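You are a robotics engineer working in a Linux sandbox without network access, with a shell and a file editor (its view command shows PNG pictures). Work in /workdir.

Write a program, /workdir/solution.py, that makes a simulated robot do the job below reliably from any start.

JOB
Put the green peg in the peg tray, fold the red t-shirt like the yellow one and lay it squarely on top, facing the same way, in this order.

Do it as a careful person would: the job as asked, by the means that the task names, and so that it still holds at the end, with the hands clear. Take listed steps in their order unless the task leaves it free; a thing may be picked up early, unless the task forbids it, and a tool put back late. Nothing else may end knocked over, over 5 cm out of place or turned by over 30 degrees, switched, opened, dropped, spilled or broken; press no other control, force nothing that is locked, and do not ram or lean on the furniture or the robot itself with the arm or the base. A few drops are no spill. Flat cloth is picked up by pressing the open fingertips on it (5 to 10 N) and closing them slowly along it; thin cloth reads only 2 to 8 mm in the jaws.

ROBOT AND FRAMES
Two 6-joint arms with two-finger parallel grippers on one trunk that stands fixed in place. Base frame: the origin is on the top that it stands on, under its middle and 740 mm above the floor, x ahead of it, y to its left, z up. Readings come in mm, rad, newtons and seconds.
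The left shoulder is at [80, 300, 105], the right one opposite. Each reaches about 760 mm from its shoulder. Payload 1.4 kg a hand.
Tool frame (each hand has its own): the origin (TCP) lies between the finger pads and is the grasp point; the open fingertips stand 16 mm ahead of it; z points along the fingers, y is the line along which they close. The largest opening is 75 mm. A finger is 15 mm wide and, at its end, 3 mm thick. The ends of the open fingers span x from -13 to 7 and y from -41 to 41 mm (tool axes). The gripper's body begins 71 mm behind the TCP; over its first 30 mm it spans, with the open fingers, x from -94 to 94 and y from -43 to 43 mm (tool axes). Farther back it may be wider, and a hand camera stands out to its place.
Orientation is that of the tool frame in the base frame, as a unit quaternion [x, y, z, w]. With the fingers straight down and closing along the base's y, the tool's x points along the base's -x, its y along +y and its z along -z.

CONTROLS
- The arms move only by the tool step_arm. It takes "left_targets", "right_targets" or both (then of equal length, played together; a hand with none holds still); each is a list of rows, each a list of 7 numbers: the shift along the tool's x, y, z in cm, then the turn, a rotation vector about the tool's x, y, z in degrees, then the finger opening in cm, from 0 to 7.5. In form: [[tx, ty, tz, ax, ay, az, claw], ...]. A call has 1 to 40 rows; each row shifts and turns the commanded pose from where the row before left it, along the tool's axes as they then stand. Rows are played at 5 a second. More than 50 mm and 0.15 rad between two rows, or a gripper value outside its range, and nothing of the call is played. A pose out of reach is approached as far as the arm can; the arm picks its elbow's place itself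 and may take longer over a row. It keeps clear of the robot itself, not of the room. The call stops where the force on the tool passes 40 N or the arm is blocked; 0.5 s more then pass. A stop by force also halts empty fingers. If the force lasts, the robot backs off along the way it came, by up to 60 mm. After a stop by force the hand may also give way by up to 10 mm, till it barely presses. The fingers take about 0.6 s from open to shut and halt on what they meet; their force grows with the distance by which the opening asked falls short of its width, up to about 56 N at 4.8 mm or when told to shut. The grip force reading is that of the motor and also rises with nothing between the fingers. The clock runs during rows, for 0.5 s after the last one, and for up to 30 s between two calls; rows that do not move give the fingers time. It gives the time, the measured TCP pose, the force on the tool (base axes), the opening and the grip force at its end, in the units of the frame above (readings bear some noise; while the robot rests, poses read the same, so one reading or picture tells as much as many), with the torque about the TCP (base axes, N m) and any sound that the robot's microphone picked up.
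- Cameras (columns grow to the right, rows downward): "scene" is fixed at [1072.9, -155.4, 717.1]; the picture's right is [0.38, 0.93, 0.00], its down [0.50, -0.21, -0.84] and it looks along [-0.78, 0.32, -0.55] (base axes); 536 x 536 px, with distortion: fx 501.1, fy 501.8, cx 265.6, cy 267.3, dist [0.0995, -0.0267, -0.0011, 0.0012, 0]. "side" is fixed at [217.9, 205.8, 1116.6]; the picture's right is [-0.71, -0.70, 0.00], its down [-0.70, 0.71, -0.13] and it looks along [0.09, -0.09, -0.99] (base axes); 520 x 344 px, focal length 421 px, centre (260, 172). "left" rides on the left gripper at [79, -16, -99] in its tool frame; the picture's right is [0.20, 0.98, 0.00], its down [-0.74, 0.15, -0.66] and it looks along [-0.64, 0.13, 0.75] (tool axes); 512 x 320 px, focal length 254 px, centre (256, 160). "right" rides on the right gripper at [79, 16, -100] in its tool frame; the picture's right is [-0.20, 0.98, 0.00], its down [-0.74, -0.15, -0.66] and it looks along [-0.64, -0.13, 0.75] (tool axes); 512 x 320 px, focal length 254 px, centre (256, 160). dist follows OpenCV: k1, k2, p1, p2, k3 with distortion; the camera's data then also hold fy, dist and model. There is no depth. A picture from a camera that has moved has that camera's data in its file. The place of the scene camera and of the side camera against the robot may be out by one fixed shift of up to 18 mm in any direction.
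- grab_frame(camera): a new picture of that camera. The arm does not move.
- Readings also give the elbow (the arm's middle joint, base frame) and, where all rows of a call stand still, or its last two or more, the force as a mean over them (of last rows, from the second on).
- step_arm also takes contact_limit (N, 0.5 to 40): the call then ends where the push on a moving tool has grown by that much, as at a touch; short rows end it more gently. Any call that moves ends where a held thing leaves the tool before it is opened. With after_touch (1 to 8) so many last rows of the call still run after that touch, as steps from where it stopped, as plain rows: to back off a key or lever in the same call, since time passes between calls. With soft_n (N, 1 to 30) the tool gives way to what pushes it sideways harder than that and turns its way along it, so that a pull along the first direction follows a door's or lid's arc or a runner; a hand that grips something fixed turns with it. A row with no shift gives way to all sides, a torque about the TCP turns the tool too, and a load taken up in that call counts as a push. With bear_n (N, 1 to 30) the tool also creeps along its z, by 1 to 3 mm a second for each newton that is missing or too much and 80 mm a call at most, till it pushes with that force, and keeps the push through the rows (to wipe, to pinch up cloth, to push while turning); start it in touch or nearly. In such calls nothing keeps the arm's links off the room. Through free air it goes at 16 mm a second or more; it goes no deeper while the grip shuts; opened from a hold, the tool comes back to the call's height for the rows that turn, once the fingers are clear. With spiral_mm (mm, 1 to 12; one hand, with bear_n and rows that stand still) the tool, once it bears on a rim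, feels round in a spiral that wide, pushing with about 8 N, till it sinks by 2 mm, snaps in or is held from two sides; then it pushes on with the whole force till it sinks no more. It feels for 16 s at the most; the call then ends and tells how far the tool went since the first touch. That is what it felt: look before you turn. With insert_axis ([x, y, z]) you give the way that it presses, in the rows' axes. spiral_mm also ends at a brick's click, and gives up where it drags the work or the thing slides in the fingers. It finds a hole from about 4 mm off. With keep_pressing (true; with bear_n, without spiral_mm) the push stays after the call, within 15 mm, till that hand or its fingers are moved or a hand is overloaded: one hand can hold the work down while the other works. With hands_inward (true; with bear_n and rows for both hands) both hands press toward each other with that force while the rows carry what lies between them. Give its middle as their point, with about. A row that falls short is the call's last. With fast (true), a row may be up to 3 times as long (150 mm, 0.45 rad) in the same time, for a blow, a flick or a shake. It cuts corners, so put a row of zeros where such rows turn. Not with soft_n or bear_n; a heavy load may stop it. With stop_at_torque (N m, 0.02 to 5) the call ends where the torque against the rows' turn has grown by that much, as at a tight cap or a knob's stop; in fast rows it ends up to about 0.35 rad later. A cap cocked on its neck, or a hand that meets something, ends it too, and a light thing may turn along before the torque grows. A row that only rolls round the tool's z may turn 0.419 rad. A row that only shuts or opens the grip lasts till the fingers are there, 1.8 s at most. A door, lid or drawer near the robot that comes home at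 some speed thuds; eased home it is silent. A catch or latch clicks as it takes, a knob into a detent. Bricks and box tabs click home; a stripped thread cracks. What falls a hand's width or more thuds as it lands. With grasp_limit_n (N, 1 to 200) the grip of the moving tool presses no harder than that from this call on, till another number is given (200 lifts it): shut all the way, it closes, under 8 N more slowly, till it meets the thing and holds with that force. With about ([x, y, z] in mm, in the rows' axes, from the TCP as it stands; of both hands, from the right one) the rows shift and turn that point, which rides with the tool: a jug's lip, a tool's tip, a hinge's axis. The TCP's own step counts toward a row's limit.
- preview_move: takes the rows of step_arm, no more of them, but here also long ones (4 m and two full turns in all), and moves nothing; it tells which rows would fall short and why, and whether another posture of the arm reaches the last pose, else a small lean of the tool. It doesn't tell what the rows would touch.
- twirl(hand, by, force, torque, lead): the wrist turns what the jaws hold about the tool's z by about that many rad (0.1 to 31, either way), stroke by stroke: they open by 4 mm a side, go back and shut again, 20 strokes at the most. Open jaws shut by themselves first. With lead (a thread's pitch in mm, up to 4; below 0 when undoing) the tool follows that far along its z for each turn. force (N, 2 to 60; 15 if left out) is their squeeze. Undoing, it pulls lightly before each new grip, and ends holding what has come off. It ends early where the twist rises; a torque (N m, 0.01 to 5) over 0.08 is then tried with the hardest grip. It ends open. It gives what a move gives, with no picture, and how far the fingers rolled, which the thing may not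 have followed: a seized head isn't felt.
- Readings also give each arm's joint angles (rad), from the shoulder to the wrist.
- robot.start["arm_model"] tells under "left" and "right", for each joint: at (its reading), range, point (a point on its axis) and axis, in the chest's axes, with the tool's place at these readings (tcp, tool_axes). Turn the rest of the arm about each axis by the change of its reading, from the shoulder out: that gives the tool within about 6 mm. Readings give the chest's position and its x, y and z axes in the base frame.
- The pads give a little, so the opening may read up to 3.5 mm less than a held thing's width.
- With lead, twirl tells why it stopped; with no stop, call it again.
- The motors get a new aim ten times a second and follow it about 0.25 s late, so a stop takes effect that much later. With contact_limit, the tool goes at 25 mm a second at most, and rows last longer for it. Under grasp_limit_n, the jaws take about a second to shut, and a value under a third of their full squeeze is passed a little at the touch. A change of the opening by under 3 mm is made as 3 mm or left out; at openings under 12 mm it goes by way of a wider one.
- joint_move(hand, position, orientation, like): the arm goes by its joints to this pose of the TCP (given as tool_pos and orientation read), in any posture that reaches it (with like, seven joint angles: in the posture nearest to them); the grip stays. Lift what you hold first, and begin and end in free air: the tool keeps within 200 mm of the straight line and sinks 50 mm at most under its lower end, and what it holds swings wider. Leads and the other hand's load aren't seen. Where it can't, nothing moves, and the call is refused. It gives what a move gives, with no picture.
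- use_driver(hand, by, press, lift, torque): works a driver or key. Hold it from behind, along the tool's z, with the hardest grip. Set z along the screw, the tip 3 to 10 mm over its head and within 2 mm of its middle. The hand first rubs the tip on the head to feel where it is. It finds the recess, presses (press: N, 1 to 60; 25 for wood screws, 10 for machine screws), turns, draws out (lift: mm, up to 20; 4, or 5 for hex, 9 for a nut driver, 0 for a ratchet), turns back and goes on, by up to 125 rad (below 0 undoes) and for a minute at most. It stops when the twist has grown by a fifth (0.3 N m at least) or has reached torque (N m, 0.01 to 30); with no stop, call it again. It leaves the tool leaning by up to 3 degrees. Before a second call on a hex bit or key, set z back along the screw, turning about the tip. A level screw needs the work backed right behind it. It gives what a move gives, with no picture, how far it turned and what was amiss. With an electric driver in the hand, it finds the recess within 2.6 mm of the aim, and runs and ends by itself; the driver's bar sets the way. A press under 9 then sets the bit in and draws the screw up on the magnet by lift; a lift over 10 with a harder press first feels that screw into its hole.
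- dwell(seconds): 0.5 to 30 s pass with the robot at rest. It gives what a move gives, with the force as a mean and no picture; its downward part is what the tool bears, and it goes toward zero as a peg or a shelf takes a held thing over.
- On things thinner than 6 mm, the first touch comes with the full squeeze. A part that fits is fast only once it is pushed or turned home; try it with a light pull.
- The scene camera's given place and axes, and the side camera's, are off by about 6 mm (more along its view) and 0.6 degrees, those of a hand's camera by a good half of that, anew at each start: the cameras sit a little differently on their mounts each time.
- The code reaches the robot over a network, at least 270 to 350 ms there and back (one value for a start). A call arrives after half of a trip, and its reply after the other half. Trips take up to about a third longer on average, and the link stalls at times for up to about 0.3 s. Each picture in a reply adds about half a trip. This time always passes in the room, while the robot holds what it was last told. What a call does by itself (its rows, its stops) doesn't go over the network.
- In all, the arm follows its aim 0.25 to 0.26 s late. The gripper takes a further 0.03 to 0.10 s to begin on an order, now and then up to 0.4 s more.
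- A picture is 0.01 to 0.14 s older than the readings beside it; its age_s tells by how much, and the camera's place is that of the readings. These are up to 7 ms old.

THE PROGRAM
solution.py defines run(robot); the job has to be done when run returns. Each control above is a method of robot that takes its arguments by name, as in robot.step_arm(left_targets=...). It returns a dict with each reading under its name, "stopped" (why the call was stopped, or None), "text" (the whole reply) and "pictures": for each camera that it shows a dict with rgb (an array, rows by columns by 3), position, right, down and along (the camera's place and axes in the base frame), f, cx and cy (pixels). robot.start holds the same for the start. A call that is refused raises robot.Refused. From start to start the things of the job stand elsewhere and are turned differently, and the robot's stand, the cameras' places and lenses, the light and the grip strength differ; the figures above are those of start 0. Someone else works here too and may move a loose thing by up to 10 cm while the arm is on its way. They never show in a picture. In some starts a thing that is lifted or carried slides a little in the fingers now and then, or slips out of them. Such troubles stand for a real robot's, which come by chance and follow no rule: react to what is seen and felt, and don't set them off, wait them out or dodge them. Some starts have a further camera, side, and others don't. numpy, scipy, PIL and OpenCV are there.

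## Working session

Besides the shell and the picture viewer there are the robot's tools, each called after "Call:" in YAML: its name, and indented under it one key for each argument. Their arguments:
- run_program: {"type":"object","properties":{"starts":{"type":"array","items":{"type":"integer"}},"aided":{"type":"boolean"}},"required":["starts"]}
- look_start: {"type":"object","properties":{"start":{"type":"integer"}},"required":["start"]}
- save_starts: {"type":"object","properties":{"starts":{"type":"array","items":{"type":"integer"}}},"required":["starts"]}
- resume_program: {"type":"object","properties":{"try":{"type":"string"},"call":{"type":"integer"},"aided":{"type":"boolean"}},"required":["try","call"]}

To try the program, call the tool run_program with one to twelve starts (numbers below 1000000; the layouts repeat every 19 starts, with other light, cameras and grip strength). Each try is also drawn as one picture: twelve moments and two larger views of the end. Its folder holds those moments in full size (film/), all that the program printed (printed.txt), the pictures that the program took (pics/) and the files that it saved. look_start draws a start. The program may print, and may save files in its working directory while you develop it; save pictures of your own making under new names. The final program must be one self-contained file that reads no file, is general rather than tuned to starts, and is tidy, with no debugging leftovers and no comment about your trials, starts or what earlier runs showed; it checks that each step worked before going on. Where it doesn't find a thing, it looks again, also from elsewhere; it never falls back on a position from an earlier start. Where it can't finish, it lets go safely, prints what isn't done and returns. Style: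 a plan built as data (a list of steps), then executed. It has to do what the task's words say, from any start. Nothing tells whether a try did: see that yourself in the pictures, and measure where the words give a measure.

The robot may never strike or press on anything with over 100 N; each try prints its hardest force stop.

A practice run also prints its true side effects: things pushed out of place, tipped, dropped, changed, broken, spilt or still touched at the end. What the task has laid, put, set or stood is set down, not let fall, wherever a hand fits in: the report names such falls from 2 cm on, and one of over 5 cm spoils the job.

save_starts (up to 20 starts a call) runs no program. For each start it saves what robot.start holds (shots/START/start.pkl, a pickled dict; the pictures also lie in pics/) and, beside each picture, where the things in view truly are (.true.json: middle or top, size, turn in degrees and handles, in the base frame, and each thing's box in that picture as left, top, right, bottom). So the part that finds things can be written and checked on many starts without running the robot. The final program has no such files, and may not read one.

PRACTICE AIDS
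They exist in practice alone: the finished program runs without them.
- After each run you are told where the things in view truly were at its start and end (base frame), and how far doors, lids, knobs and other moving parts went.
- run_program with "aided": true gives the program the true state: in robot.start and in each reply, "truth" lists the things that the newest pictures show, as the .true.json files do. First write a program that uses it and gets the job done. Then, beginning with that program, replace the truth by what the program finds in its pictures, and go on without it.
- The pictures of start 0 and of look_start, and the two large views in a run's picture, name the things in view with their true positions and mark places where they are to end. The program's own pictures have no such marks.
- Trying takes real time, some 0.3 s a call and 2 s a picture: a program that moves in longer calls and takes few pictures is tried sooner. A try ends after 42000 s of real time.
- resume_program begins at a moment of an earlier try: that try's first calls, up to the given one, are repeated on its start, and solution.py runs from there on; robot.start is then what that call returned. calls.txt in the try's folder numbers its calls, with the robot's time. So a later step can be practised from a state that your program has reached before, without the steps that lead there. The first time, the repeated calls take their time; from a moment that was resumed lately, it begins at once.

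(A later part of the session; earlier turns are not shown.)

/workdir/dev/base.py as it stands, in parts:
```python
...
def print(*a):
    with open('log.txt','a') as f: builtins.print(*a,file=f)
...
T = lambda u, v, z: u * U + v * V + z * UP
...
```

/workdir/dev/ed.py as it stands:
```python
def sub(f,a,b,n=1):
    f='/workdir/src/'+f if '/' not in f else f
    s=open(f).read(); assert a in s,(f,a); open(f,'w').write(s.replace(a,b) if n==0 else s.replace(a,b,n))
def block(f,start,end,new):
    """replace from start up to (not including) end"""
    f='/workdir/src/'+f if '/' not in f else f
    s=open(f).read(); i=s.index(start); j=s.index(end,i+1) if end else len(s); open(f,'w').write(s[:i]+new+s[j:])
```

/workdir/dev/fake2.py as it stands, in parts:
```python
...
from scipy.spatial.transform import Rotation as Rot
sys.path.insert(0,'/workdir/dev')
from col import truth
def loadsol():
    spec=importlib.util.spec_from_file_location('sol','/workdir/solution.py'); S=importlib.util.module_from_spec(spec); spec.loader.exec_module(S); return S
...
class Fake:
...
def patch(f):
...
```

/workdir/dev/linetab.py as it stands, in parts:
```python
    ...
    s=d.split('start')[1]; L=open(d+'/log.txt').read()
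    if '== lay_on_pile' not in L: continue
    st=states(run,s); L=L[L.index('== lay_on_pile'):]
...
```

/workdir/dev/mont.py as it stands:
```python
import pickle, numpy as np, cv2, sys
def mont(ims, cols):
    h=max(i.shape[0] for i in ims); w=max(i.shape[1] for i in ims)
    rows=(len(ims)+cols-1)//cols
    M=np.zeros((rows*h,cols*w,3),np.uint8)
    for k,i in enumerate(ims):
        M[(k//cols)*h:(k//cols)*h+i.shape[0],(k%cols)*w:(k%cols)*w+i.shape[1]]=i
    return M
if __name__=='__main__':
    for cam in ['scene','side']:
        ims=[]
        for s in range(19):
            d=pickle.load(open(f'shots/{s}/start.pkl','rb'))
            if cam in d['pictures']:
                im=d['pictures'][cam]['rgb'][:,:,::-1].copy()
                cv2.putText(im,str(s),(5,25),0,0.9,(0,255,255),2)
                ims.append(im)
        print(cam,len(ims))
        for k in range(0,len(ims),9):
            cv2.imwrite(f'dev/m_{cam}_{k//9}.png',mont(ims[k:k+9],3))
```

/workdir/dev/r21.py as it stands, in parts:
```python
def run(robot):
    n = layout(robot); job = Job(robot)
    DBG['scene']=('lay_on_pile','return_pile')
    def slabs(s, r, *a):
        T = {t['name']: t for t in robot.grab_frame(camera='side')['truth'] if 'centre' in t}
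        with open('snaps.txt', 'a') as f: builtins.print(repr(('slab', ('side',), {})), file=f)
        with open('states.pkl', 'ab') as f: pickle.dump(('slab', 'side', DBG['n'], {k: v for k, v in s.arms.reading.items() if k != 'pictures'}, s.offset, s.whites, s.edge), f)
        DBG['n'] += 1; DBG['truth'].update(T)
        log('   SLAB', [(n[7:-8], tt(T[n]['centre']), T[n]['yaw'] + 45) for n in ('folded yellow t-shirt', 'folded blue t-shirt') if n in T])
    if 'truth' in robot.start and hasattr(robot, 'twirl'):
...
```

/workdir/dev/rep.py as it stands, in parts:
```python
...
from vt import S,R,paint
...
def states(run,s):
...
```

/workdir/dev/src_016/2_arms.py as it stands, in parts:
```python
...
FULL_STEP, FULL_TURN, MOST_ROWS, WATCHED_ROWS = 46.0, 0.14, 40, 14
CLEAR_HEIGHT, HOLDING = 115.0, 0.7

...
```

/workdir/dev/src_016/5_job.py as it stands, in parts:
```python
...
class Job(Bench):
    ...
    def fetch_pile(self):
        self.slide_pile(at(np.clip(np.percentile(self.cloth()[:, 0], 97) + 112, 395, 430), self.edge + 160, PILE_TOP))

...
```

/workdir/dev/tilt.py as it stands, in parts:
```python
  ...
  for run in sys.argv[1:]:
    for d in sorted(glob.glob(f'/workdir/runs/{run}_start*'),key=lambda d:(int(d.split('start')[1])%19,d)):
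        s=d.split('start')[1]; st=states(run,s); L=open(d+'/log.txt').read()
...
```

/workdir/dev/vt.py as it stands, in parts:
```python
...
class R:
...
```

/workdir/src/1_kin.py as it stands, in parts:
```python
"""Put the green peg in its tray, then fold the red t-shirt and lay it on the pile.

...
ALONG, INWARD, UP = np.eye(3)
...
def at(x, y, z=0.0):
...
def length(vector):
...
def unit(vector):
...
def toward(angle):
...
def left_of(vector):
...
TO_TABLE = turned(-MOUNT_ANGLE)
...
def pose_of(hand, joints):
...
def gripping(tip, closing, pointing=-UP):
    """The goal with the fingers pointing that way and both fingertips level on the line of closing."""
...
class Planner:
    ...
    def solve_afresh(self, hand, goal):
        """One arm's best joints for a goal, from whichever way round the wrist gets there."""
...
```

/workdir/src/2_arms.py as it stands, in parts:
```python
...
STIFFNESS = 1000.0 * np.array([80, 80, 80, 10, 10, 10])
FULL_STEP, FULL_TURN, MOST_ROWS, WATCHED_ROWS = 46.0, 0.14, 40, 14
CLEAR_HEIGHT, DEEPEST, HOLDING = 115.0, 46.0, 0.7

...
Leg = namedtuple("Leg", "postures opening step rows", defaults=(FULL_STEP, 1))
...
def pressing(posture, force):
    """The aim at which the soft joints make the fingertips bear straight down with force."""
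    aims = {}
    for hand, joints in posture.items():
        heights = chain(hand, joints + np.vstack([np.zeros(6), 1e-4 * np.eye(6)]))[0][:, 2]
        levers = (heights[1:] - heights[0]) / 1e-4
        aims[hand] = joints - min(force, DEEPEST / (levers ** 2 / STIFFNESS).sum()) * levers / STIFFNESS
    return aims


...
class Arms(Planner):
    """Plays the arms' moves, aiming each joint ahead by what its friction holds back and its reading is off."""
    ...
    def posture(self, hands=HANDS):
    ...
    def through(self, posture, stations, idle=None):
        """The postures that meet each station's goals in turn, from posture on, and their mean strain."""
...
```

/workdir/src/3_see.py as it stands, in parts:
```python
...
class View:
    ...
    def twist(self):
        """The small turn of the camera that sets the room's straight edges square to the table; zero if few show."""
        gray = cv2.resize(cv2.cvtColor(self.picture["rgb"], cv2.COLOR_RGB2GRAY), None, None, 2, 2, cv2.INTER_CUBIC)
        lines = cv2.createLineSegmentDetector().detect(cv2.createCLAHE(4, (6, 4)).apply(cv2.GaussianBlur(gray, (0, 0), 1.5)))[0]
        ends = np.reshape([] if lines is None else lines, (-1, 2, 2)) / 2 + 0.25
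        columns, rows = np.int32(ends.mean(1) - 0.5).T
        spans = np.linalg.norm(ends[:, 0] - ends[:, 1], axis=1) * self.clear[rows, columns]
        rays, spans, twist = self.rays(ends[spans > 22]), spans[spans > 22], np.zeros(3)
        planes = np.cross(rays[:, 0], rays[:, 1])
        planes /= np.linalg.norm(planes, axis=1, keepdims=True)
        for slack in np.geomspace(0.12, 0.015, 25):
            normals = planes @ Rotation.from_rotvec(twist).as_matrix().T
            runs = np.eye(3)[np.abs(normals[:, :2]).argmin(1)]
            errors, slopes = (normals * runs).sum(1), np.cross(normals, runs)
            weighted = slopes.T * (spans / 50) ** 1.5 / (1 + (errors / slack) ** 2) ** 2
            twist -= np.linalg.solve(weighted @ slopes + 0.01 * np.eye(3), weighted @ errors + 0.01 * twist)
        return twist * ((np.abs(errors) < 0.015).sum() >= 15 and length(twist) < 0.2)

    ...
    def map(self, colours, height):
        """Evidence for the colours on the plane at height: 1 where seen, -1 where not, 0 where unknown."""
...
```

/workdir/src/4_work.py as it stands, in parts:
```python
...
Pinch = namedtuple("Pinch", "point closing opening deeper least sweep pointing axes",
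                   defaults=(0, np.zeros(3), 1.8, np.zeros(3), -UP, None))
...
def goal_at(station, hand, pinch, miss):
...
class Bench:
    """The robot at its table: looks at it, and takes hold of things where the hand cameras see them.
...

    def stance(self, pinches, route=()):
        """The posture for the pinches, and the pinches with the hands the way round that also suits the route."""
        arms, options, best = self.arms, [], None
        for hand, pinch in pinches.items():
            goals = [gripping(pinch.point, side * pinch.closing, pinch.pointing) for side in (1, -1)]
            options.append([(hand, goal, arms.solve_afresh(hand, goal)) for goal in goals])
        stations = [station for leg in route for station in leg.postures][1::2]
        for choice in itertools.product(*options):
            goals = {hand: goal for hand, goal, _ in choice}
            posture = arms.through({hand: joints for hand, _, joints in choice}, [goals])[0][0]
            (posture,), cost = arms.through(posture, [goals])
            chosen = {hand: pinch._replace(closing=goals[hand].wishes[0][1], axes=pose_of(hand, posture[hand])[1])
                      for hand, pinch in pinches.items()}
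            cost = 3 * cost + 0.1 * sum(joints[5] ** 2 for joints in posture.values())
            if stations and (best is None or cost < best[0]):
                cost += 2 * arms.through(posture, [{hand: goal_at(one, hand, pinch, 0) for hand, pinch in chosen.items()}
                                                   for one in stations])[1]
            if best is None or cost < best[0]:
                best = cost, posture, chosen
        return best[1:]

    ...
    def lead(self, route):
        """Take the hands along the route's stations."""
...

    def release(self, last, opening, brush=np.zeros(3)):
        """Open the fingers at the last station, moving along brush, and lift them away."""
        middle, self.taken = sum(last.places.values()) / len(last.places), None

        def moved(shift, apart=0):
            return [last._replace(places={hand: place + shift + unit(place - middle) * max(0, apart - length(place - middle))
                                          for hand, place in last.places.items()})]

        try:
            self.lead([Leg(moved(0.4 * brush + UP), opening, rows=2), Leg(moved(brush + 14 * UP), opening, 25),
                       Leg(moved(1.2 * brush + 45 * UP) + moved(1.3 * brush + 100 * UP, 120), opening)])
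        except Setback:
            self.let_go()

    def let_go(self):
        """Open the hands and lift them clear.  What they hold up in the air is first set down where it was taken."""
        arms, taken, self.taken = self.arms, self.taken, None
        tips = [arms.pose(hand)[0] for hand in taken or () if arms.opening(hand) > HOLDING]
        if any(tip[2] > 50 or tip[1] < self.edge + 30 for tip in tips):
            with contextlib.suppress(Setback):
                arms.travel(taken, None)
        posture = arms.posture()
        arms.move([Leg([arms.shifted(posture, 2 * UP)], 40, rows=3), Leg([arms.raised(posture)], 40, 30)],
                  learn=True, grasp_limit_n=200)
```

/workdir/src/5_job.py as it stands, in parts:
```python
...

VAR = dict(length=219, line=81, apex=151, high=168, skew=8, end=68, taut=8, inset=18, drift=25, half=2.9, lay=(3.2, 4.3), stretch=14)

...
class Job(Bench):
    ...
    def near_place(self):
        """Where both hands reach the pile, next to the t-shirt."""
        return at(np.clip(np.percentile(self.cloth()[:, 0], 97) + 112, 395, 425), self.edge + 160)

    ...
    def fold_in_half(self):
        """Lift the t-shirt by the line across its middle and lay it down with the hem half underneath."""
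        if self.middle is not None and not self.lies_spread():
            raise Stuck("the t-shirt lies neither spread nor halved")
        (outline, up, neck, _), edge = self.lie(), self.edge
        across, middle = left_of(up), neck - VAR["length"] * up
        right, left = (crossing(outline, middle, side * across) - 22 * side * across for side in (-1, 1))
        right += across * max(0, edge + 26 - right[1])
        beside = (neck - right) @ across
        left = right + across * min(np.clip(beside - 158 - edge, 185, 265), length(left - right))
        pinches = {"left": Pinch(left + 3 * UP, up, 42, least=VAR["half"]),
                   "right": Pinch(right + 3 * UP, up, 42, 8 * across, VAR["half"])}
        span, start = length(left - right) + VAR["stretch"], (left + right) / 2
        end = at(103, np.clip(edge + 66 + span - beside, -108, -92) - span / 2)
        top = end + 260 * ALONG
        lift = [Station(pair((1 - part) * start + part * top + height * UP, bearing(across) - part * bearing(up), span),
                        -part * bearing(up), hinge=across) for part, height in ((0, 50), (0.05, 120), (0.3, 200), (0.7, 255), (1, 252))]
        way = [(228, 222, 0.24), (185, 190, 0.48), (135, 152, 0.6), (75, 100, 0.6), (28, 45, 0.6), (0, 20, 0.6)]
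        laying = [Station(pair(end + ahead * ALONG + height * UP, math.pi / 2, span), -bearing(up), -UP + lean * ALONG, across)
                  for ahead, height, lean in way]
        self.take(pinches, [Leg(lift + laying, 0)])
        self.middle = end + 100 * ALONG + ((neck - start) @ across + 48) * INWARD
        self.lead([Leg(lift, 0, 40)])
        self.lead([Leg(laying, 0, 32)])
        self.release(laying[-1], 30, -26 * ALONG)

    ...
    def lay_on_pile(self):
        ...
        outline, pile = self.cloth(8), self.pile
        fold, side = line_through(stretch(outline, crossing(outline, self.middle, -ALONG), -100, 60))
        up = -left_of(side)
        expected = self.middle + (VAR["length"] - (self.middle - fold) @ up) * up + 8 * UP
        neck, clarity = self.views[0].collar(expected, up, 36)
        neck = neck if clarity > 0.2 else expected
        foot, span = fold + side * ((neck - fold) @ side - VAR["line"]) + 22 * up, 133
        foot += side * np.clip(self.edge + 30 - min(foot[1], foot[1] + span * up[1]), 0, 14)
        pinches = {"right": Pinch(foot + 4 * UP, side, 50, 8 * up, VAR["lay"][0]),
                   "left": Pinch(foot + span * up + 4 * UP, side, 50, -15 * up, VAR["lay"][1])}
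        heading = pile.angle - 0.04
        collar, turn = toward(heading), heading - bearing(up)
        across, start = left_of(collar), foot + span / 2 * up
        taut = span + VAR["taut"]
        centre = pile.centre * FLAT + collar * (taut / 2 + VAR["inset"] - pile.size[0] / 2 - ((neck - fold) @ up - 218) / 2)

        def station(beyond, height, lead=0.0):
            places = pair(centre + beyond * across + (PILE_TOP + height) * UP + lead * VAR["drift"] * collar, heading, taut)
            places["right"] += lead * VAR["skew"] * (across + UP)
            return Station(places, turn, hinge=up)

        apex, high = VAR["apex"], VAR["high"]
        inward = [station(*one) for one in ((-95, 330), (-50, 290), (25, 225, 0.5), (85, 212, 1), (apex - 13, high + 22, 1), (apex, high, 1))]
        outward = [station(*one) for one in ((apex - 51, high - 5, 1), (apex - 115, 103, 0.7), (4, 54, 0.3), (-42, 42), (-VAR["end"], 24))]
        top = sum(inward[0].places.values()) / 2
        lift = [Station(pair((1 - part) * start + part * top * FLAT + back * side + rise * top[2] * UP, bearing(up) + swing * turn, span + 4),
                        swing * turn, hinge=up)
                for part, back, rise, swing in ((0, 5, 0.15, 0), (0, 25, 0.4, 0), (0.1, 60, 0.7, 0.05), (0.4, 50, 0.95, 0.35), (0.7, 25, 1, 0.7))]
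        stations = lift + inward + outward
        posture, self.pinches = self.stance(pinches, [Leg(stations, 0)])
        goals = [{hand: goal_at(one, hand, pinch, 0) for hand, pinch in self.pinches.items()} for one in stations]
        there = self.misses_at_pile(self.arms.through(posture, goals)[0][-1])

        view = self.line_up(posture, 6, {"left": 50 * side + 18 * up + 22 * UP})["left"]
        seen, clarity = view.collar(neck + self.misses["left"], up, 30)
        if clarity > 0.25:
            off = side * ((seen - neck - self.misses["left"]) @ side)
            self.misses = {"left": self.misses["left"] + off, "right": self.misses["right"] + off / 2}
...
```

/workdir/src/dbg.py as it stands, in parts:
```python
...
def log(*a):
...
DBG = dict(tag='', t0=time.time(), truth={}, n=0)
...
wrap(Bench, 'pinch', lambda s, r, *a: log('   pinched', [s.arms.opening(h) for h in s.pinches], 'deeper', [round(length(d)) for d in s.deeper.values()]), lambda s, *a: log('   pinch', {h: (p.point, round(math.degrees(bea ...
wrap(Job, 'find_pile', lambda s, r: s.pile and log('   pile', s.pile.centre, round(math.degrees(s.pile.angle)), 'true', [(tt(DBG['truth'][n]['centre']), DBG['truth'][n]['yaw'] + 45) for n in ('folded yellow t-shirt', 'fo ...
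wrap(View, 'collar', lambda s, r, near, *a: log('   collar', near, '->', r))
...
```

```bash
cd /workdir; cat > /tmp/e2.py <<'EOF'
import sys; sys.path.insert(0,'/workdir/dev')
from ed import *
sub('3_see.py',"return twist * ((np.abs(errors) < 0.015).sum() >= 15 and length(twist) < 0.2)","return twist * ((np.abs(errors) < 0.015).sum() > 15 + 0.5 * len(errors))")
sub('2_arms.py','CLEAR_HEIGHT, DEEPEST, HOLDING = 115.0, 46.0, 0.7','CLEAR_HEIGHT, HOLDING = 115.0, 0.7')
sub('2_arms.py','min(force, DEEPEST / (levers ** 2 / STIFFNESS).sum()) * levers / STIFFNESS','force * levers / STIFFNESS')
block('4_work.py','    def release(self','    def let_go(self):','''    def release(self, last, opening, brush=np.zeros(3)):
        """Open the fingers at the last station, moving along brush, draw them back lengthwise and lift them away."""
        middle, self.taken = sum(last.places.values()) / len(last.places), None
        fingers = {hand: pose_of(hand, joints)[1][:, 2] for hand, joints in self.posture.items()}

        def moved(shift, back=0, apart=0):
            return last._replace(places={hand: place + shift - back * fingers[hand]
                                         + unit(place - middle) * max(0, apart - length(place - middle))
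                                         for hand, place in last.places.items()})

        try:
            self.lead([Leg([moved(0.4 * brush + UP)], opening, rows=2), Leg([moved(brush + 12 * UP)], opening, 25),
                       Leg([moved(brush + 14 * UP, 45), moved(brush + 55 * UP, 55, 120)], opening)])
        except Setback:
            self.let_go()

''')
sub('5_job.py','line=81, apex=151, high=168, skew=8, end=68,','line=87, apex=137, high=164, skew=8, end=65,')
sub('5_job.py','stretch=14','stretch=12')
sub('5_job.py','end = at(103, np.clip(edge + 66 + span - beside, -108, -92) - span / 2)','end = at(112, np.clip(edge + 70 + length(left - right) - beside, -108, -80) - span / 2)')
sub('5_job.py','+ 112, 395, 425)','+ 112, 395, 430)')
EOF
python3 /tmp/e2.py; src/mk.sh src/dbg.py dev/r21.py; time python3 dev/fake2.py $(seq 0 18) | grep "WARN\|SETB\|SHORT\|Not done\|start\|STANCE\|Error" | cut -c1-220
```

```text
start 0 cpu 4.5 clock 208.5
   STANCE spread right [ 453.7 -262.     3. ] tilt 39 off 2 slant -0.1
   STANCE lay_on_pile right [ 108. -340.    4.] tilt 38 off 0 slant -0.0
start 1 cpu 4.6 clock 213.5
   STANCE put_peg left [   6. -282.    4.] tilt 5 off 14 slant 0.9
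   STANCE spread right [ 439.9 -261.6    3. ] tilt 36 off 2 slant -0.1
   STANCE lay_on_pile right [ 108.  -340.1    4. ] tilt 33 off 0 slant -0.0
start 2 cpu 4.6 clock 217.8
   STANCE spread right [ 453.7 -262.     3. ] tilt 39 off 2 slant -0.1
   STANCE fetch_pile left [ 682.  -234.5   42. ] tilt 33 off 1 slant 0.0
   STANCE lay_on_pile right [ 108.  -341.1    4. ] tilt 35 off 3 slant 0.1
   STANCE lay_on_pile left [ 241.  -341.1    4. ] tilt 17 off 11 slant 0.2
start 3 cpu 4.4 clock 206.3
   STANCE spread right [ 453.8 -261.9    3. ] tilt 39 off 2 slant -0.1
   STANCE fetch_pile left [ 728.  -184.5   42. ] tilt 34 off 1 slant 0.0
   STANCE lay_on_pile right [ 108. -302.    4.] tilt 31 off 0 slant -0.0
WARN lay_on_pile CLOSE 67 22 row,ballL,ballR [7, 0, 3] of 8 [array([ 400.6, -150.2,  354.6]), array([ 314.4, -255.7,  337.6])]
start 4 cpu 4.5 clock 210.8
   STANCE spread right [ 453.8 -261.9    3. ] tilt 39 off 2 slant -0.1
   STANCE lay_on_pile left [ 241. -302.    4.] tilt 30 off 0 slant 0.1
start 5 cpu 4.4 clock 204.5
   STANCE spread right [ 443.8 -261.8    3. ] tilt 37 off 2 slant -0.1
start 6 cpu 4.8 clock 218.2
   STANCE spread right [ 453.8 -261.9    3. ] tilt 39 off 2 slant -0.1
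   STANCE fetch_pile left [ 730. -181.   42.] tilt 34 off 1 slant 0.0
   SHORT lay_on_pile right [ 510.1 -261.3  372. ] 3
   STANCE lay_on_pile right [ 108. -302.    4.] tilt 37 off 32 slant -0.0
start 7 cpu 4.9 clock 213.9
   STANCE spread right [ 453.7 -262.     3. ] tilt 39 off 2 slant -0.1
   STANCE fetch_pile left [ 724.  -234.5   42. ] tilt 40 off 1 slant 0.0
   STANCE lay_on_pile right [ 108.  -341.1    4. ] tilt 32 off 24 slant -0.0
start 8 cpu 4.6 clock 223.1
   STANCE spread right [ 453.8 -261.9    3. ] tilt 39 off 2 slant -0.1
   STANCE fetch_pile left [ 756.  -175.7   42. ] tilt 37 off 1 slant 0.0
start 9 cpu 4.8 clock 212.0
   STANCE spread right [ 453.7 -262.     3. ] tilt 39 off 2 slant -0.1
   STANCE fetch_pile left [ 688.  -234.5   42. ] tilt 34 off 1 slant 0.0
   STANCE lay_on_pile right [ 108.  -341.1    4. ] tilt 38 off 0 slant -0.0
start 10 cpu 5.3 clock 227.2
   STANCE put_peg left [  -8. -286.    4.] tilt 17 off 11 slant 1.6
   STANCE spread right [ 453.7 -262.     3. ] tilt 39 off 2 slant -0.1
   STANCE lay_on_pile right [ 108.  -341.1    4. ] tilt 38 off 0 slant -0.0
start 11 cpu 4.7 clock 213.7
   STANCE spread right [ 453.8 -261.9    3. ] tilt 39 off 2 slant -0.1
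   STANCE fetch_pile left [ 734.  -177.5   42. ] tilt 34 off 1 slant 0.0
WARN lay_on_pile CLOSE 70 19 row,ballL,ballR [5, 3, 3] of 12 [array([ 395.9, -104.3,  130.1]), array([ 381.9, -251.2,  122.3])]
start 12 cpu 4.9 clock 204.5
   STANCE spread right [ 453.7 -262.     3. ] tilt 39 off 2 slant -0.1
   STANCE lay_on_pile right [ 108.  -340.7    4. ] tilt 35 off 5 slant -0.4
   STANCE lay_on_pile left [ 241.  -340.7    4. ] tilt 18 off 11 slant 0.4
start 13 cpu 4.9 clock 201.7
   STANCE spread right [ 453.8 -261.9    3. ] tilt 39 off 2 slant -0.1
   STANCE lay_on_pile right [ 108. -302.    4.] tilt 39 off 32 slant -0.0
WARN lay_on_pile CLOSE 67 16 row,ballL,ballR [6, 3, 0] of 8 [array([ 378.4, -161.9,  355.8]), array([ 276.7, -243.5,  345.4])]
start 14 cpu 4.9 clock 210.8
   STANCE spread right [ 453.7 -262.     3. ] tilt 39 off 2 slant -0.1
   STANCE lay_on_pile right [ 108.  -341.1    4. ] tilt 34 off 0 slant -0.0
start 15 cpu 4.7 clock 207.5
   STANCE spread right [ 421.7 -262.1    3. ] tilt 32 off 1 slant -0.1
   STANCE lay_on_pile right [ 108.  -340.1    4. ] tilt 37 off 0 slant -0.0
start 16 cpu 4.9 clock 210.4
   STANCE spread right [ 441.9 -261.6    3. ] tilt 36 off 2 slant -0.1
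   STANCE lay_on_pile right [ 108.  -340.1    4. ] tilt 37 off 27 slant -0.0
WARN lay_on_pile CLOSE 67 11 row,ballL,ballR [7, 0, 0] of 9 [array([ 396. , -196.7,  352.8]), array([ 328.6, -295.4,  360.6])]
start 17 cpu 5.1 clock 217.3
WARN open_heap OWN right [  21.8 -285.5  120.8]
   STANCE spread right [ 453.7 -262.     3. ] tilt 39 off 2 slant -0.1
   STANCE lay_on_pile right [ 108.  -341.1    4. ] tilt 35 off 0 slant -0.0
start 18 cpu 4.7 clock 199.0
   STANCE spread right [ 435.9 -261.6    3. ] tilt 35 off 1 slant -0.1
   STANCE lay_on_pile right [ 108.  -340.1    4. ] tilt 38 off 4 slant 0.1
   STANCE lay_on_pile left [ 241.  -340.1    4. ] tilt 17 off 11 slant 0.3
real	1m30.957s
user	1m31.806s
sys	0m0.556s
```

```bash
cd /workdir; cp solution.py /tmp/new.py; cat dev/src_024/[0-9]_*.py dev/src_024/dbg.py dev/r21.py > solution.py; python3 dev/fake2.py $(seq 0 18) | grep "WARN\|SETB\|SHORT\|Not done\|start\|STANCE lay\|Error" | cut -c1-220; cp /tmp/new.py solution.py; grep -h "STANCE lay" runs/02[24]_*/log.txt
```

```text
start 0 cpu 4.2 clock 203.1
start 1 cpu 4.2 clock 210.1
start 2 cpu 4.0 clock 211.4
   STANCE lay_on_pile right [ 108.  -336.1    4. ] tilt 37 off 0 slant -0.0
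start 3 cpu 4.0 clock 200.8
WARN lay_on_pile CLOSE 66 23 row,ballL,ballR [4, 3, 3] of 11 [array([ 369. , -104.1,  146.2]), array([ 363.6, -244.6,  143.7])]
start 4 cpu 4.0 clock 203.4
WARN lay_on_pile CLOSE 66 24 row,ballL,ballR [4, 3, 3] of 11 [array([ 368.9, -104.1,  146.1]), array([ 364.1, -244.6,  144. ])]
start 5 cpu 4.0 clock 197.4
WARN lay_on_pile CLOSE 65 23 row,ballL,ballR [4, 3, 3] of 11 [array([ 368.6, -104.3,  146. ]), array([ 363.8, -245.3,  143.5])]
start 6 cpu 4.2 clock 208.2
start 7 cpu 4.2 clock 214.2
   STANCE lay_on_pile right [ 108.  -336.1    4. ] tilt 37 off 0 slant -0.0
start 8 cpu 4.2 clock 214.7
start 9 cpu 4.3 clock 207.7
   STANCE lay_on_pile right [ 108.  -336.1    4. ] tilt 37 off 0 slant -0.0
start 10 cpu 4.6 clock 222.8
   STANCE lay_on_pile right [ 108.  -336.1    4. ] tilt 37 off 0 slant -0.0
start 11 cpu 4.3 clock 211.9
start 12 cpu 4.3 clock 198.6
start 13 cpu 4.2 clock 197.9
WARN lay_on_pile CLOSE 67 23 row,ballL,ballR [4, 3, 3] of 11 [array([ 368.2, -104.5,  145.7]), array([ 364.1, -244.9,  143.2])]
start 14 cpu 4.3 clock 209.2
   STANCE lay_on_pile right [ 108.  -336.1    4. ] tilt 37 off 0 slant -0.0
start 15 cpu 4.3 clock 200.8
start 16 cpu 4.4 clock 206.6
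start 17 cpu 4.6 clock 212.3
WARN open_heap OWN right [  24.  -252.8  113. ]
   STANCE lay_on_pile right [ 108.  -336.1    4. ] tilt 37 off 0 slant -0.0
start 18 cpu 4.3 clock 204.1
   STANCE lay_on_pile right [ 102.9 -292.2    4. ] tilt 38 off 30 slant -0.0
   STANCE lay_on_pile right [ 111.  -295.6    4. ] tilt 30 off 1 slant -0.6
   STANCE lay_on_pile right [  94. -296.    4.] tilt 38 off 31 slant -0.0
   STANCE lay_on_pile right [  96.1 -296.1    4. ] tilt 32 off 4 slant 1.5
   STANCE lay_on_pile right [ 114.2 -312.7    4. ] tilt 31 off 0 slant -0.0
   STANCE lay_on_pile left [ 225.8 -299.     4. ] tilt 32 off 5 slant -0.1
   STANCE lay_on_pile right [ 104.1 -298.5    4. ] tilt 31 off 1 slant -0.6
```

```bash
cd /workdir; grep -l "STANCE lay.*off 3" runs/02[24]_*/log.txt; cat > /tmp/st.py <<'EOF'
import sys; sys.path.insert(0,'/workdir/dev')
import fake2,os,glob,itertools,numpy as np
from fake2 import *
os.makedirs('/tmp/fk',exist_ok=True); os.chdir('/tmp/fk')
for n in map(int,sys.argv[1:]):
    S=fake2.S=loadsol(); f=Fake(n); patch(f)
    inner=S.Bench.stance
    def stance(self,pinches,route=()):
        if S.DBG['tag']=='lay_on_pile':
            arms=self.arms; options=[]
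            print('start',n,{h:p.point for h,p in pinches.items()},'pile',self.pile.centre)
            for hand,pinch in pinches.items():
                goals=[S.gripping(pinch.point,side*pinch.closing,pinch.pointing) for side in (1,-1)]
                options.append([(hand,goal,arms.solve_afresh(hand,goal)) for goal in goals])
            stations=[s for leg in route for s in leg.postures][1::2]
            for choice in itertools.product(*options):
                goals={h:g for h,g,_ in choice}
                posture=arms.through({h:j for h,_,j in choice},[goals])[0][0]
                (posture,),cost=arms.through(posture,[goals])
                chosen={h:p._replace(closing=goals[h].wishes[0][1],axes=S.pose_of(h,posture[h])[1]) for h,p in pinches.items()}
                q=posture; cs=[]
                for one in stations:
                    (q,),c=arms.through(q,[{h:S.goal_at(one,h,p,0) for h,p in chosen.items()}],idle={}); cs.append(c)
                print('   R',np.degrees(posture['right'][3:]).round(),'L',np.degrees(posture['left'][3:]).round(),'cost %.1f'%cost,'route',np.round(cs,1),'total %.1f'%(3*cost+2*np.mean(cs)),'end R',np.degrees(q['right'][3:]).round(),'L',np.degrees(q['left'][3:]).round())
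        return inner(self,pinches,route)
    S.Bench.stance=stance
    S.run(f)
EOF
python3 /tmp/st.py 0 2 3 4 6 7 13 16
```

```text
runs/022_start136/log.txt
runs/022_start138/log.txt
start 0 {'right': array([ 108., -340.,    4.]), 'left': array([ 241., -340.,    4.])} pile [ 414. -222.   39.]
   R [ 10.  14. -19.] L [ 76. -17. -91.] cost 2.5 route [ 1.7 13.5 10.9  9.7 12.4 10.4  7.1  5.3] total 25.2 end R [  42.   33. -101.] L [  82.  -28. -115.]
   R [83. 21. 28.] L [ 78.  -3. 108.] cost 25.8 route [ 4.  17.2 20.4  9.6  6.9  8.5  6.5  6.5] total 97.2 end R [ 33.  11. -27.] L [ 82. -30.  57.]
   R [ 22.  30. 118.] L [ 76. -15. -91.] cost 4.8 route [ 2.1  6.1 12.8 10.5 12.6  8.8  6.   6.1] total 30.7 end R [30. 27. 59.] L [  82.  -29. -115.]
   R [ 14.  35. 118.] L [ 78.  -1. 106.] cost 7.5 route [ 4.8  9.7 20.6  9.1  4.7  3.8  3.   4.2] total 37.4 end R [29. 32. 58.] L [77. -0. 46.]
Done.
start 2 {'right': array([ 108. , -341.1,    4. ]), 'left': array([ 241. , -341.1,    4. ])} pile [ 414. -222.   39.]
   R [ 14.  15. -22.] L [ 76. -17. -92.] cost 2.5 route [ 1.9  5.4 26.5  8.9 11.8  9.   5.9  5.3] total 26.2 end R [  42.   31. -103.] L [  82.  -29. -115.]
   R [70. 18. 37.] L [ 79.  -6. 116.] cost 33.7 route [ 3.7 33.9 13.3  7.4  5.9  5.7  6.5  6.4] total 121.7 end R [ 32.  18. -24.] L [46.  1. 59.]
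   R [ 22.  32. 114.] L [ 76. -14. -92.] cost 5.6 route [ 2.1  6.  13.  11.  13.2  9.1  6.3  6.4] total 33.5 end R [30. 28. 56.] L [  82.  -29. -115.]
   R [ 17.  36. 114.] L [ 78.  -0. 106.] cost 8.1 route [ 2.9  8.3 23.5  9.2  4.3  6.6  4.6  4.2] total 40.1 end R [29. 31. 56.] L [78. -0. 46.]
Done.
start 3 {'right': array([ 108., -302.,    4.]), 'left': array([ 241., -302.,    4.])} pile [ 414. -172.   39.]
   R [ 17.   6. -11.] L [ 77. -20. -76.] cost 1.7 route [ 1.3  4.1 12.8  5.6  7.7  4.8  2.9  3. ] total 15.7 end R [ 42.  26. -95.] L [  61.  -21. -115.]
   R [ 23.   5. -10.] L [ 75. -28.  95.] cost 1.8 route [ 1.6  7.  32.4  3.8  2.5  2.   1.8  2.5] total 18.9 end R [ 43.  22. -94.] L [ 51. -13.  38.]
   R [ 18.  35. 115.] L [ 73. -12. -82.] cost 6.4 route [ 2.3  3.8 13.5  8.2 10.6  6.2  4.3  4.7] total 32.7 end R [31. 26. 54.] L [  72.  -19. -115.]
   R [ 18.  35. 115.] L [ 73. -12.  88.] cost 6.5 route [ 2.2 13.9 11.3  5.6  3.9  2.6  2.8  3.8] total 30.9 end R [31. 26. 54.] L [63. -5. 35.]
Done.
start 4 {'right': array([ 108., -302.,    4.]), 'left': array([ 241., -302.,    4.])} pile [ 414. -172.   39.]
   R [  2.  15. -15.] L [ 54.  25. -67.] cost 7.1 route [ 2.5  8.6 26.2 12.3 10.5  8.4  7.2  4.4] total 41.4 end R [  42.   44. -108.] L [  82.   -0. -114.]
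   R [ 23.   4. -10.] L [ 75. -30.  95.] cost 2.0 route [1.7 9.4 8.3 3.3 2.2 1.8 1.9 2.5] total 13.7 end R [ 42.  21. -93.] L [ 49. -14.  37.]
   R [ 18.  35. 115.] L [ 73. -13. -82.] cost 6.5 route [ 2.3  8.  12.   9.   8.6  9.7  4.6  4.7] total 34.2 end R [31. 26. 54.] L [  71.  -20. -115.]
   R [ 18.  35. 115.] L [ 73. -14.  89.] cost 6.5 route [ 3.1  4.  11.4  5.4  3.8  2.7  2.8  3.8] total 28.9 end R [31. 26. 54.] L [62. -6. 36.]
Done.
start 6 {'right': array([ 108., -302.,    4.]), 'left': array([ 241., -302.,    4.])} pile [ 414. -172.   39.]
   R [ 61. -14. -47.] L [  61.  -18. -101.] cost 17.4 route [  3.6  15.  111.5  10.9  11.8   9.3   6.9   6.5] total 96.2 end R [  44.  -15. -115.] L [  82.  -30. -115.]
   R [ 24.   5. -10.] L [ 75. -27.  95.] cost 1.7 route [  2.    5.1 242.4   4.2   1.7   1.8   1.7   2.4] total 70.4 end R [ 43.  21. -94.] L [ 51. -13.  37.]
   R [ 19.  35. 114.] L [ 73. -12. -82.] cost 6.8 route [ 2.3  3.9 23.9  9.3 10.4  6.2  4.3  4.7] total 36.6 end R [31. 26. 53.] L [  72.  -19. -115.]
   R [ 19.  35. 114.] L [ 73. -12.  88.] cost 6.8 route [ 2.2  7.1 11.3  7.4  3.7  3.2  2.9  3.8] total 30.7 end R [31. 26. 53.] L [63. -5. 35.]
Done.
start 7 {'right': array([ 108. , -341.1,    4. ]), 'left': array([ 241. , -341.1,    4. ])} pile [ 414. -222.   39.]
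   R [ 59. -17. -56.] L [ 70. -18. -99.] cost 18.9 route [  3.    9.2 114.   12.9  14.7  12.5   9.5   9. ] total 102.8 end R [  42.  -17. -111.] L [  82.  -33. -115.]
   R [84. 20. 27.] L [ 78.  -4. 111.] cost 26.2 route [ 3.7 12.7 19.8  8.   6.3  6.2  6.6  7.3] total 96.1 end R [ 33.  15. -24.] L [44. -2. 57.]
   R [ 22.  29. 119.] L [ 76. -16. -91.] cost 4.8 route [ 2.1  5.9 12.7 10.6 12.7  9.5  6.5  6.2] total 30.8 end R [31. 27. 59.] L [  82.  -28. -115.]
   R [ 13.  36. 119.] L [ 77.   2. 103.] cost 6.6 route [ 2.1  9.6 14.   9.9  6.7  4.2  3.2  4.2] total 33.4 end R [28. 33. 59.] L [80.  1. 44.]
Done.
start 13 {'right': array([ 108., -302.,    4.]), 'left': array([ 241., -302.,    4.])} pile [ 414. -172.   39.]
   R [ 61. -16. -49.] L [ 62. -18. -99.] cost 18.8 route [ 2.8 11.9 13.5 10.5 13.8  9.7  6.9  6.8] total 75.3 end R [  44.  -16. -115.] L [  82.  -30. -115.]
   R [ 19.   6. -10.] L [ 76. -29.  95.] cost 2.1 route [ 1.8  4.3 82.1  5.5  2.3  1.8  5.4  2.6] total 32.7 end R [ 42.  24. -95.] L [ 50. -13.  38.]
   R [ 17.  36. 114.] L [ 73. -11. -82.] cost 6.8 route [ 2.3  3.8 19.1  7.9 10.7  6.3  4.4  4.8] total 35.1 end R [31. 27. 53.] L [  72.  -19. -115.]
   R [ 17.  36. 114.] L [ 73. -12.  88.] cost 6.8 route [ 2.5  4.6 11.7  5.7  3.9  2.7  2.8  3.9] total 29.7 end R [31. 27. 53.] L [63. -5. 35.]
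Done.
start 16 {'right': array([ 108. , -340.1,    4. ]), 'left': array([ 241. , -340.1,    4. ])} pile [ 414. -222.   39.]
   R [ 59. -18. -56.] L [  70.  -18. -100.] cost 19.5 route [ 6.1 14.2 15.1 17.2 21.3 19.5 16.6 15.1] total 89.7 end R [ -33.   -7. -117.] L [ -44.   13. -115.]
   R [84. 20. 25.] L [ 79.  -6. 115.] cost 29.3 route [ 3.6 11.6 15.5  7.8  6.3  5.8  6.7  6.8] total 103.9 end R [ 33.  14. -27.] L [46. -6. 59.]
   R [ 20.  35. 112.] L [ 76. -15. -91.] cost 5.8 route [ 2.1  5.9 14.2 11.1 12.   9.   6.3  6.5] total 34.3 end R [29. 29. 55.] L [  82.  -29. -115.]
   R [ 17.  37. 112.] L [ 78.  -1. 105.] cost 8.0 route [ 2.2 21.9 18.5  8.5  4.6  3.6  3.4  4.3] total 40.9 end R [28. 31. 55.] L [78. -0. 46.]
Done.
```

```bash
cd /workdir; cat > dev/cfg.py <<'EOF'
import sys,re; sys.path.insert(0,'/workdir/dev')
from rep import *
np.set_printoptions(precision=0,suppress=True,linewidth=220)
rows=[]
for run in sys.argv[1:]:
  for d in sorted(glob.glob(f'/workdir/runs/{run}_start*'),key=lambda d:(int(d.split('start')[1])%19,d)):
    s=d.split('start')[1]; L=open(d+'/log.txt').read()
    if '== lay_on_pile' not in L: continue
    st=states(run,s); xs=[x for x in st if x['tag']=='lay_on_pile' and x['cam']=='left']
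    if len(xs)<2: continue
    q0=S.Arms(R(xs[0]['reading'])).posture(); q=S.Arms(R(xs[1]['reading'])).posture()
    lay=[x for x in st if x['cam']=='side' and x['tag']=='lay_on_pile'][-1]; T=lay['truth']; r=T['red t-shirt']; y=T['folded yellow t-shirt']; yc=S.TO_TABLE@y['centre']; up=S.toward(math.radians(y['yaw']+45)); rt=-S.left_of(up)
    cs=[((S.TO_TABLE@p-yc)@rt,(S.TO_TABLE@p-yc)@up) for p in r['corners']]; cs.sort(key=lambda p:math.atan2(p[1],p[0]))
    err=np.abs(np.array(cs)-[(-86,-106),(86,-106),(88,94),(-88,94)]).max()
    cfg='AB'[int(q['left'][5]>0)] if q['right'][5]<1.2 else 'CD'[int(q['left'][5]>0)]
    h=re.findall(r'hinge off/tilt (.*)',L[L.index('== lay_on_pile'):])
    rows.append((cfg,round(xs[0]['edge'],-1),f"{run} {s:>4} L{int(s)%19:<2} pinch R {np.degrees(q['right'][3:])!s:18} L {np.degrees(q['left'][3:])!s:18} end R {np.degrees(q0['right'][3:])!s:18} L {np.degrees(q0['left'][3:])!s:18} worst corner {err:3.0f} top {r['top_z']:.0f}"))
for r in sorted(rows): print(*r)
EOF
python3 dev/cfg.py 020 021 022 024
```

```text
A -380.0 020  102 L7  pinch R [26. -1.  2.]      L [ 81. -14. -70.]   end R [  22.   35. -106.] L [  72.  -34. -113.] worst corner  45 top 75
B -390.0 020   95 L0  pinch R [ 33.   7. -13.]   L [ 80. -26.  95.]   end R [ 28.  24. -96.]   L [47. -9. 32.]      worst corner  24 top 81
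B -390.0 020   97 L2  pinch R [36.  2. -3.]      L [ 80. -26.  99.]   end R [  27.   24. -100.] L [45. -9. 30.]      worst corner  23 top 74
B -390.0 021  131 L17 pinch R [30.  5. -9.]      L [ 80. -27.  99.]   end R [ 31.  24. -98.]   L [46. -9. 31.]      worst corner  20 top 80
B -390.0 022  131 L17 pinch R [ 32.   7. -11.]   L [ 81. -27.  95.]   end R [ 26.  25. -98.]   L [ 46. -10.  29.]   worst corner  15 top 76
B -380.0 020  105 L10 pinch R [35.  3. -4.]      L [ 82. -25. 100.]   end R [ 23.  25. -99.]   L [45. -9. 29.]      worst corner   9 top 80
B -380.0 020  109 L14 pinch R [34.  1. -3.]      L [ 82. -16.  98.]   end R [ 29.  24. -99.]   L [46. -9. 29.]      worst corner   8 top 85
B -380.0 020  113 L18 pinch R [33.  4. -7.]      L [ 82. -25.  98.]   end R [  24.   26. -102.] L [44. -8. 27.]      worst corner  16 top 78
B -380.0 021  115 L1  pinch R [31.  4. -8.]      L [ 82. -19.  97.]   end R [ 30.  25. -98.]   L [ 45. -10.  29.]   worst corner  25 top 77
B -380.0 021  116 L2  pinch R [ 32.   8. -14.]   L [ 82. -27.  95.]   end R [ 29.  22. -92.]   L [ 48. -12.  38.]   worst corner  10 top 75
B -380.0 021  121 L7  pinch R [ 31.   5. -10.]   L [ 79. -27.  96.]   end R [  27.   29. -104.] L [43. -7. 22.]      worst corner  21 top 80
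B -380.0 021  126 L12 pinch R [ 33.   6. -10.]   L [ 79. -27.  96.]   end R [ 28.  26. -99.]   L [45. -9. 29.]      worst corner  16 top 77
B -380.0 021  129 L15 pinch R [ 30.   7. -10.]   L [ 81. -28.  98.]   end R [  25.   27. -101.] L [45. -9. 28.]      worst corner  14 top 78
B -380.0 021  130 L16 pinch R [ 29.   8. -14.]   L [ 79. -27.  94.]   end R [ 22.  26. -99.]   L [ 45. -10.  31.]   worst corner  21 top 73
B -380.0 022  134 L1  pinch R [ 33.   8. -14.]   L [ 84. -28.  92.]   end R [ 29.  24. -96.]   L [ 45. -10.  28.]   worst corner  16 top 86
B -380.0 022  140 L7  pinch R [30.  4. -7.]      L [ 82. -22.  97.]   end R [  20.   29. -104.] L [43. -8. 24.]      worst corner  31 top 74
B -380.0 022  142 L9  pinch R [28.  3. -4.]      L [ 82. -26.  92.]   end R [  19.   28. -100.] L [45. -9. 25.]      worst corner  12 top 80
B -360.0 020  104 L9  pinch R [28.  5. -9.]      L [ 81. -23.  92.]   end R [  22.   25. -100.] L [44. -9. 30.]      worst corner  27 top 81
B -340.0 020  101 L6  pinch R [37.  3. -4.]      L [ 79. -25. 100.]   end R [ 29.  23. -97.]   L [44. -9. 31.]      worst corner  49 top 76
B -340.0 020  103 L8  pinch R [34. -1.  3.]      L [ 79. -26. 101.]   end R [ 28.  23. -97.]   L [44. -9. 32.]      worst corner  25 top 72
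B -340.0 020  106 L11 pinch R [36.  2. -2.]      L [ 81. -26. 101.]   end R [ 30.  22. -97.]   L [43. -9. 32.]      worst corner  14 top 82
B -340.0 021  118 L4  pinch R [31.  2. -5.]      L [ 82. -24.  97.]   end R [ 24.  22. -93.]   L [ 45. -13.  38.]   worst corner  29 top 81
B -340.0 021  125 L11 pinch R [33.  2. -2.]      L [ 81. -22.  99.]   end R [ 29.  23. -95.]   L [ 43. -10.  34.]   worst corner  12 top 77
B -340.0 021  127 L13 pinch R [30.  3. -4.]      L [ 80. -28.  97.]   end R [ 27.  22. -91.]   L [ 45. -12.  39.]   worst corner  15 top 81
B -340.0 022  139 L6  pinch R [ 32.  10. -14.]   L [ 82. -23.  97.]   end R [  31.   25. -100.] L [ 45. -10.  35.]   worst corner  21 top 73
B -340.0 022  146 L13 pinch R [ 30.  12. -21.]   L [ 82. -27. 101.]   end R [ 26.  21. -99.]   L [ 46. -12.  46.]   worst corner  14 top 78
B -340.0 024  103 L8  pinch R [ 32.   6. -10.]   L [ 79. -27.  95.]   end R [ 27.  22. -93.]   L [ 44. -11.  37.]   worst corner  14 top 79
B -340.0 024  125 L11 pinch R [33.  3. -5.]      L [ 82. -23.  97.]   end R [ 32.  18. -85.]   L [ 50. -14.  47.]   worst corner  19 top 53
B -340.0 024  127 L13 pinch R [33.  5. -9.]      L [ 81. -28.  97.]   end R [ 29.  20. -89.]   L [ 46. -13.  42.]   worst corner  16 top 74
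B -340.0 024  195 L5  pinch R [ 34.  12. -21.]   L [ 81. -24. 103.]   end R [  30.   22. -102.] L [ 45. -11.  42.]   worst corner 425 top -657
B -330.0 020   98 L3  pinch R [35.  4. -7.]      L [ 82. -17. 104.]   end R [ 33.  23. -96.]   L [45. -9. 40.]      worst corner  19 top 77
B -330.0 020  100 L5  pinch R [36.  4. -8.]      L [ 80. -26.  98.]   end R [ 28.  21. -96.]   L [ 44. -10.  33.]   worst corner  42 top 97
B -330.0 021  119 L5  pinch R [ 33.   6. -10.]   L [ 75. -27.  94.]   end R [ 36.  23. -94.]   L [44. -9. 32.]      worst corner  50 top 88
B -330.0 021  120 L6  pinch R [33.  5. -9.]      L [ 78. -28.  96.]   end R [ 28.  25. -96.]   L [ 44. -10.  32.]   worst corner  24 top 74
B -330.0 022  137 L4  pinch R [29.  4. -7.]      L [ 82. -22.  97.]   end R [ 24.  23. -93.]   L [ 46. -11.  40.]   worst corner  15 top 80
B -330.0 022  141 L8  pinch R [31.  6. -9.]      L [ 81. -28.  98.]   end R [ 26.  23. -95.]   L [ 43. -11.  35.]   worst corner  16 top 79
B -330.0 022  144 L11 pinch R [33.  4. -6.]      L [ 81. -26.  98.]   end R [ 25.  23. -95.]   L [ 43. -11.  35.]   worst corner  16 top 80
B -330.0 022  157 L5  pinch R [ 35.   7. -13.]   L [ 79. -27.  95.]   end R [ 35.  21. -92.]   L [ 43. -12.  35.]   worst corner  14 top 83
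B -330.0 024  100 L5  pinch R [32.  5. -8.]      L [ 81. -27.  99.]   end R [ 32.  21. -93.]   L [ 44. -11.  36.]   worst corner  24 top 86
B -330.0 024  119 L5  pinch R [ 33.  11. -20.]   L [ 82. -23. 101.]   end R [ 34.  21. -99.]   L [ 45. -11.  43.]   worst corner  24 top 90
B -330.0 024  136 L3  pinch R [ 38.   5. -10.]   L [ 82. -25.  99.]   end R [ 33.  19. -94.]   L [ 41. -12.  38.]   worst corner  13 top 75
B -330.0 024  138 L5  pinch R [ 32.   6. -11.]   L [ 82. -27. 100.]   end R [ 32.  23. -94.]   L [ 44. -11.  34.]   worst corner  30 top 78
B -330.0 024  174 L3  pinch R [31.  6. -9.]      L [ 82. -25.  98.]   end R [ 31.  23. -94.]   L [ 45. -11.  37.]   worst corner  26 top 71
B -330.0 024  176 L5  pinch R [33.  5. -9.]      L [ 82. -27.  99.]   end R [ 30.  21. -92.]   L [ 45. -12.  39.]   worst corner  20 top 75
B -330.0 024  214 L5  pinch R [34.  4. -7.]      L [ 81. -27. 100.]   end R [ 30.  25. -98.]   L [43. -8. 29.]      worst corner  64 top 77
B -320.0 024  233 L5  pinch R [ 34.  14. -26.]   L [ 80. -27.  99.]   end R [  28.   20. -101.] L [ 46. -12.  44.]   worst corner  15 top 81
D -330.0 022  136 L3  pinch R [ 32.  35. 114.]   L [ 75. -12.  87.]   end R [14. 26. 54.]      L [55. -5. 32.]      worst corner  22 top 86
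D -330.0 022  138 L5  pinch R [ 33.  36. 114.]   L [ 75. -11.  88.]   end R [18. 25. 53.]      L [54. -5. 31.]      worst corner  56 top 77
```

```bash
cd /workdir; cat > /tmp/e3.py <<'EOF'
import sys; sys.path.insert(0,'/workdir/dev')
from ed import *
sub('4_work.py','def stance(self, pinches, route=()):','def stance(self, pinches, route=(), ways=(1, -1)):')
sub('4_work.py','gripping(pinch.point, side * pinch.closing, pinch.pointing) for side in (1, -1)]','gripping(pinch.point, way * pinch.closing, pinch.pointing) for way in ways]')
sub('5_job.py','''Pinch(foot + 4 * UP, side, 50, 8 * up, VAR["lay"][0]),''','''Pinch(foot + 4 * UP, side, 50, 8 * up, VAR["lay"][0], pointing=0.45 * up - UP),''')
sub('5_job.py','''Pinch(foot + span * up + 4 * UP, side, 50, -15 * up, VAR["lay"][1])}''','''Pinch(foot + span * up + 4 * UP, -side, 50, -15 * up, VAR["lay"][1], pointing=-0.3 * up - UP)}''')
sub('5_job.py','self.stance(pinches, [Leg(stations, 0)])','self.stance(pinches, ways=(1,))')
sub('5_job.py','''        end = at(112, np.clip(edge + 70 + length(left - right) - beside, -108, -80) - span / 2)
''','''        inmost = np.clip(edge + 70 + length(left - right) - beside, -108, -80)
        end = at(max(103, 172 + 0.75 * inmost), inmost - span / 2)
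''')
sub('5_job.py','((-95, 330), (-50, 290),','((far, 330), (far / 2, 290),')
sub('5_job.py','apex, high = VAR["apex"], VAR["high"]','apex, high, far = VAR["apex"], VAR["high"], np.clip(pile.centre[0] - 500, -95, -65)')
EOF
python3 /tmp/e3.py; src/mk.sh src/dbg.py dev/r21.py;  python3 dev/fake2.py $(seq 0 18) > /tmp/o.txt; grep "WARN\|SETB\|SHORT\|Not done\|start\|STANCE lay\|Error" /tmp/o.txt | cut -c1-220; grep hinge /tmp/o.txt | sed -n '1,14p;43,56p'
```

```text
Traceback (most recent call last):
  File "/workdir/dev/fake2.py", line 88, in <module>
    S=loadsol(); t=time.time(); f=Fake(n); patch(f); S.run(f); print('start',n,'cpu',round(time.time()-t,1),'clock',round(f.r['clock'],1))
                                                     ~~~~~^^^
  File "/workdir/solution.py", line 1380, in run
    log('VARIANT',n,VAR,job.fixed); execute(job)
                                    ~~~~~~~^^^^^
  File "/workdir/solution.py", line 1274, in execute
    trouble = "an earlier step failed" if step.needs in undone else work_at(job, step)
                                                                    ~~~~~~~^^^^^^^^^^^
  File "/workdir/solution.py", line 1263, in work_at
    step.act(job)
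    ~~~~~~~~^^^^^
  File "/workdir/solution.py", line 1345, in inner
    try: r = f(job)
             ~^^^^^
  File "/workdir/solution.py", line 1213, in lay_on_pile
    posture, self.pinches = self.stance(pinches, ways=(1,))
                            ~~~~~~~~~~~^^^^^^^^^^^^^^^^^^^^
  File "/workdir/solution.py", line 1299, in outer
    if after: after(self, r, *a, **k)
              ~~~~~^^^^^^^^^^^^^^^^^^
TypeError: after_stance() got an unexpected keyword argument 'ways'
```

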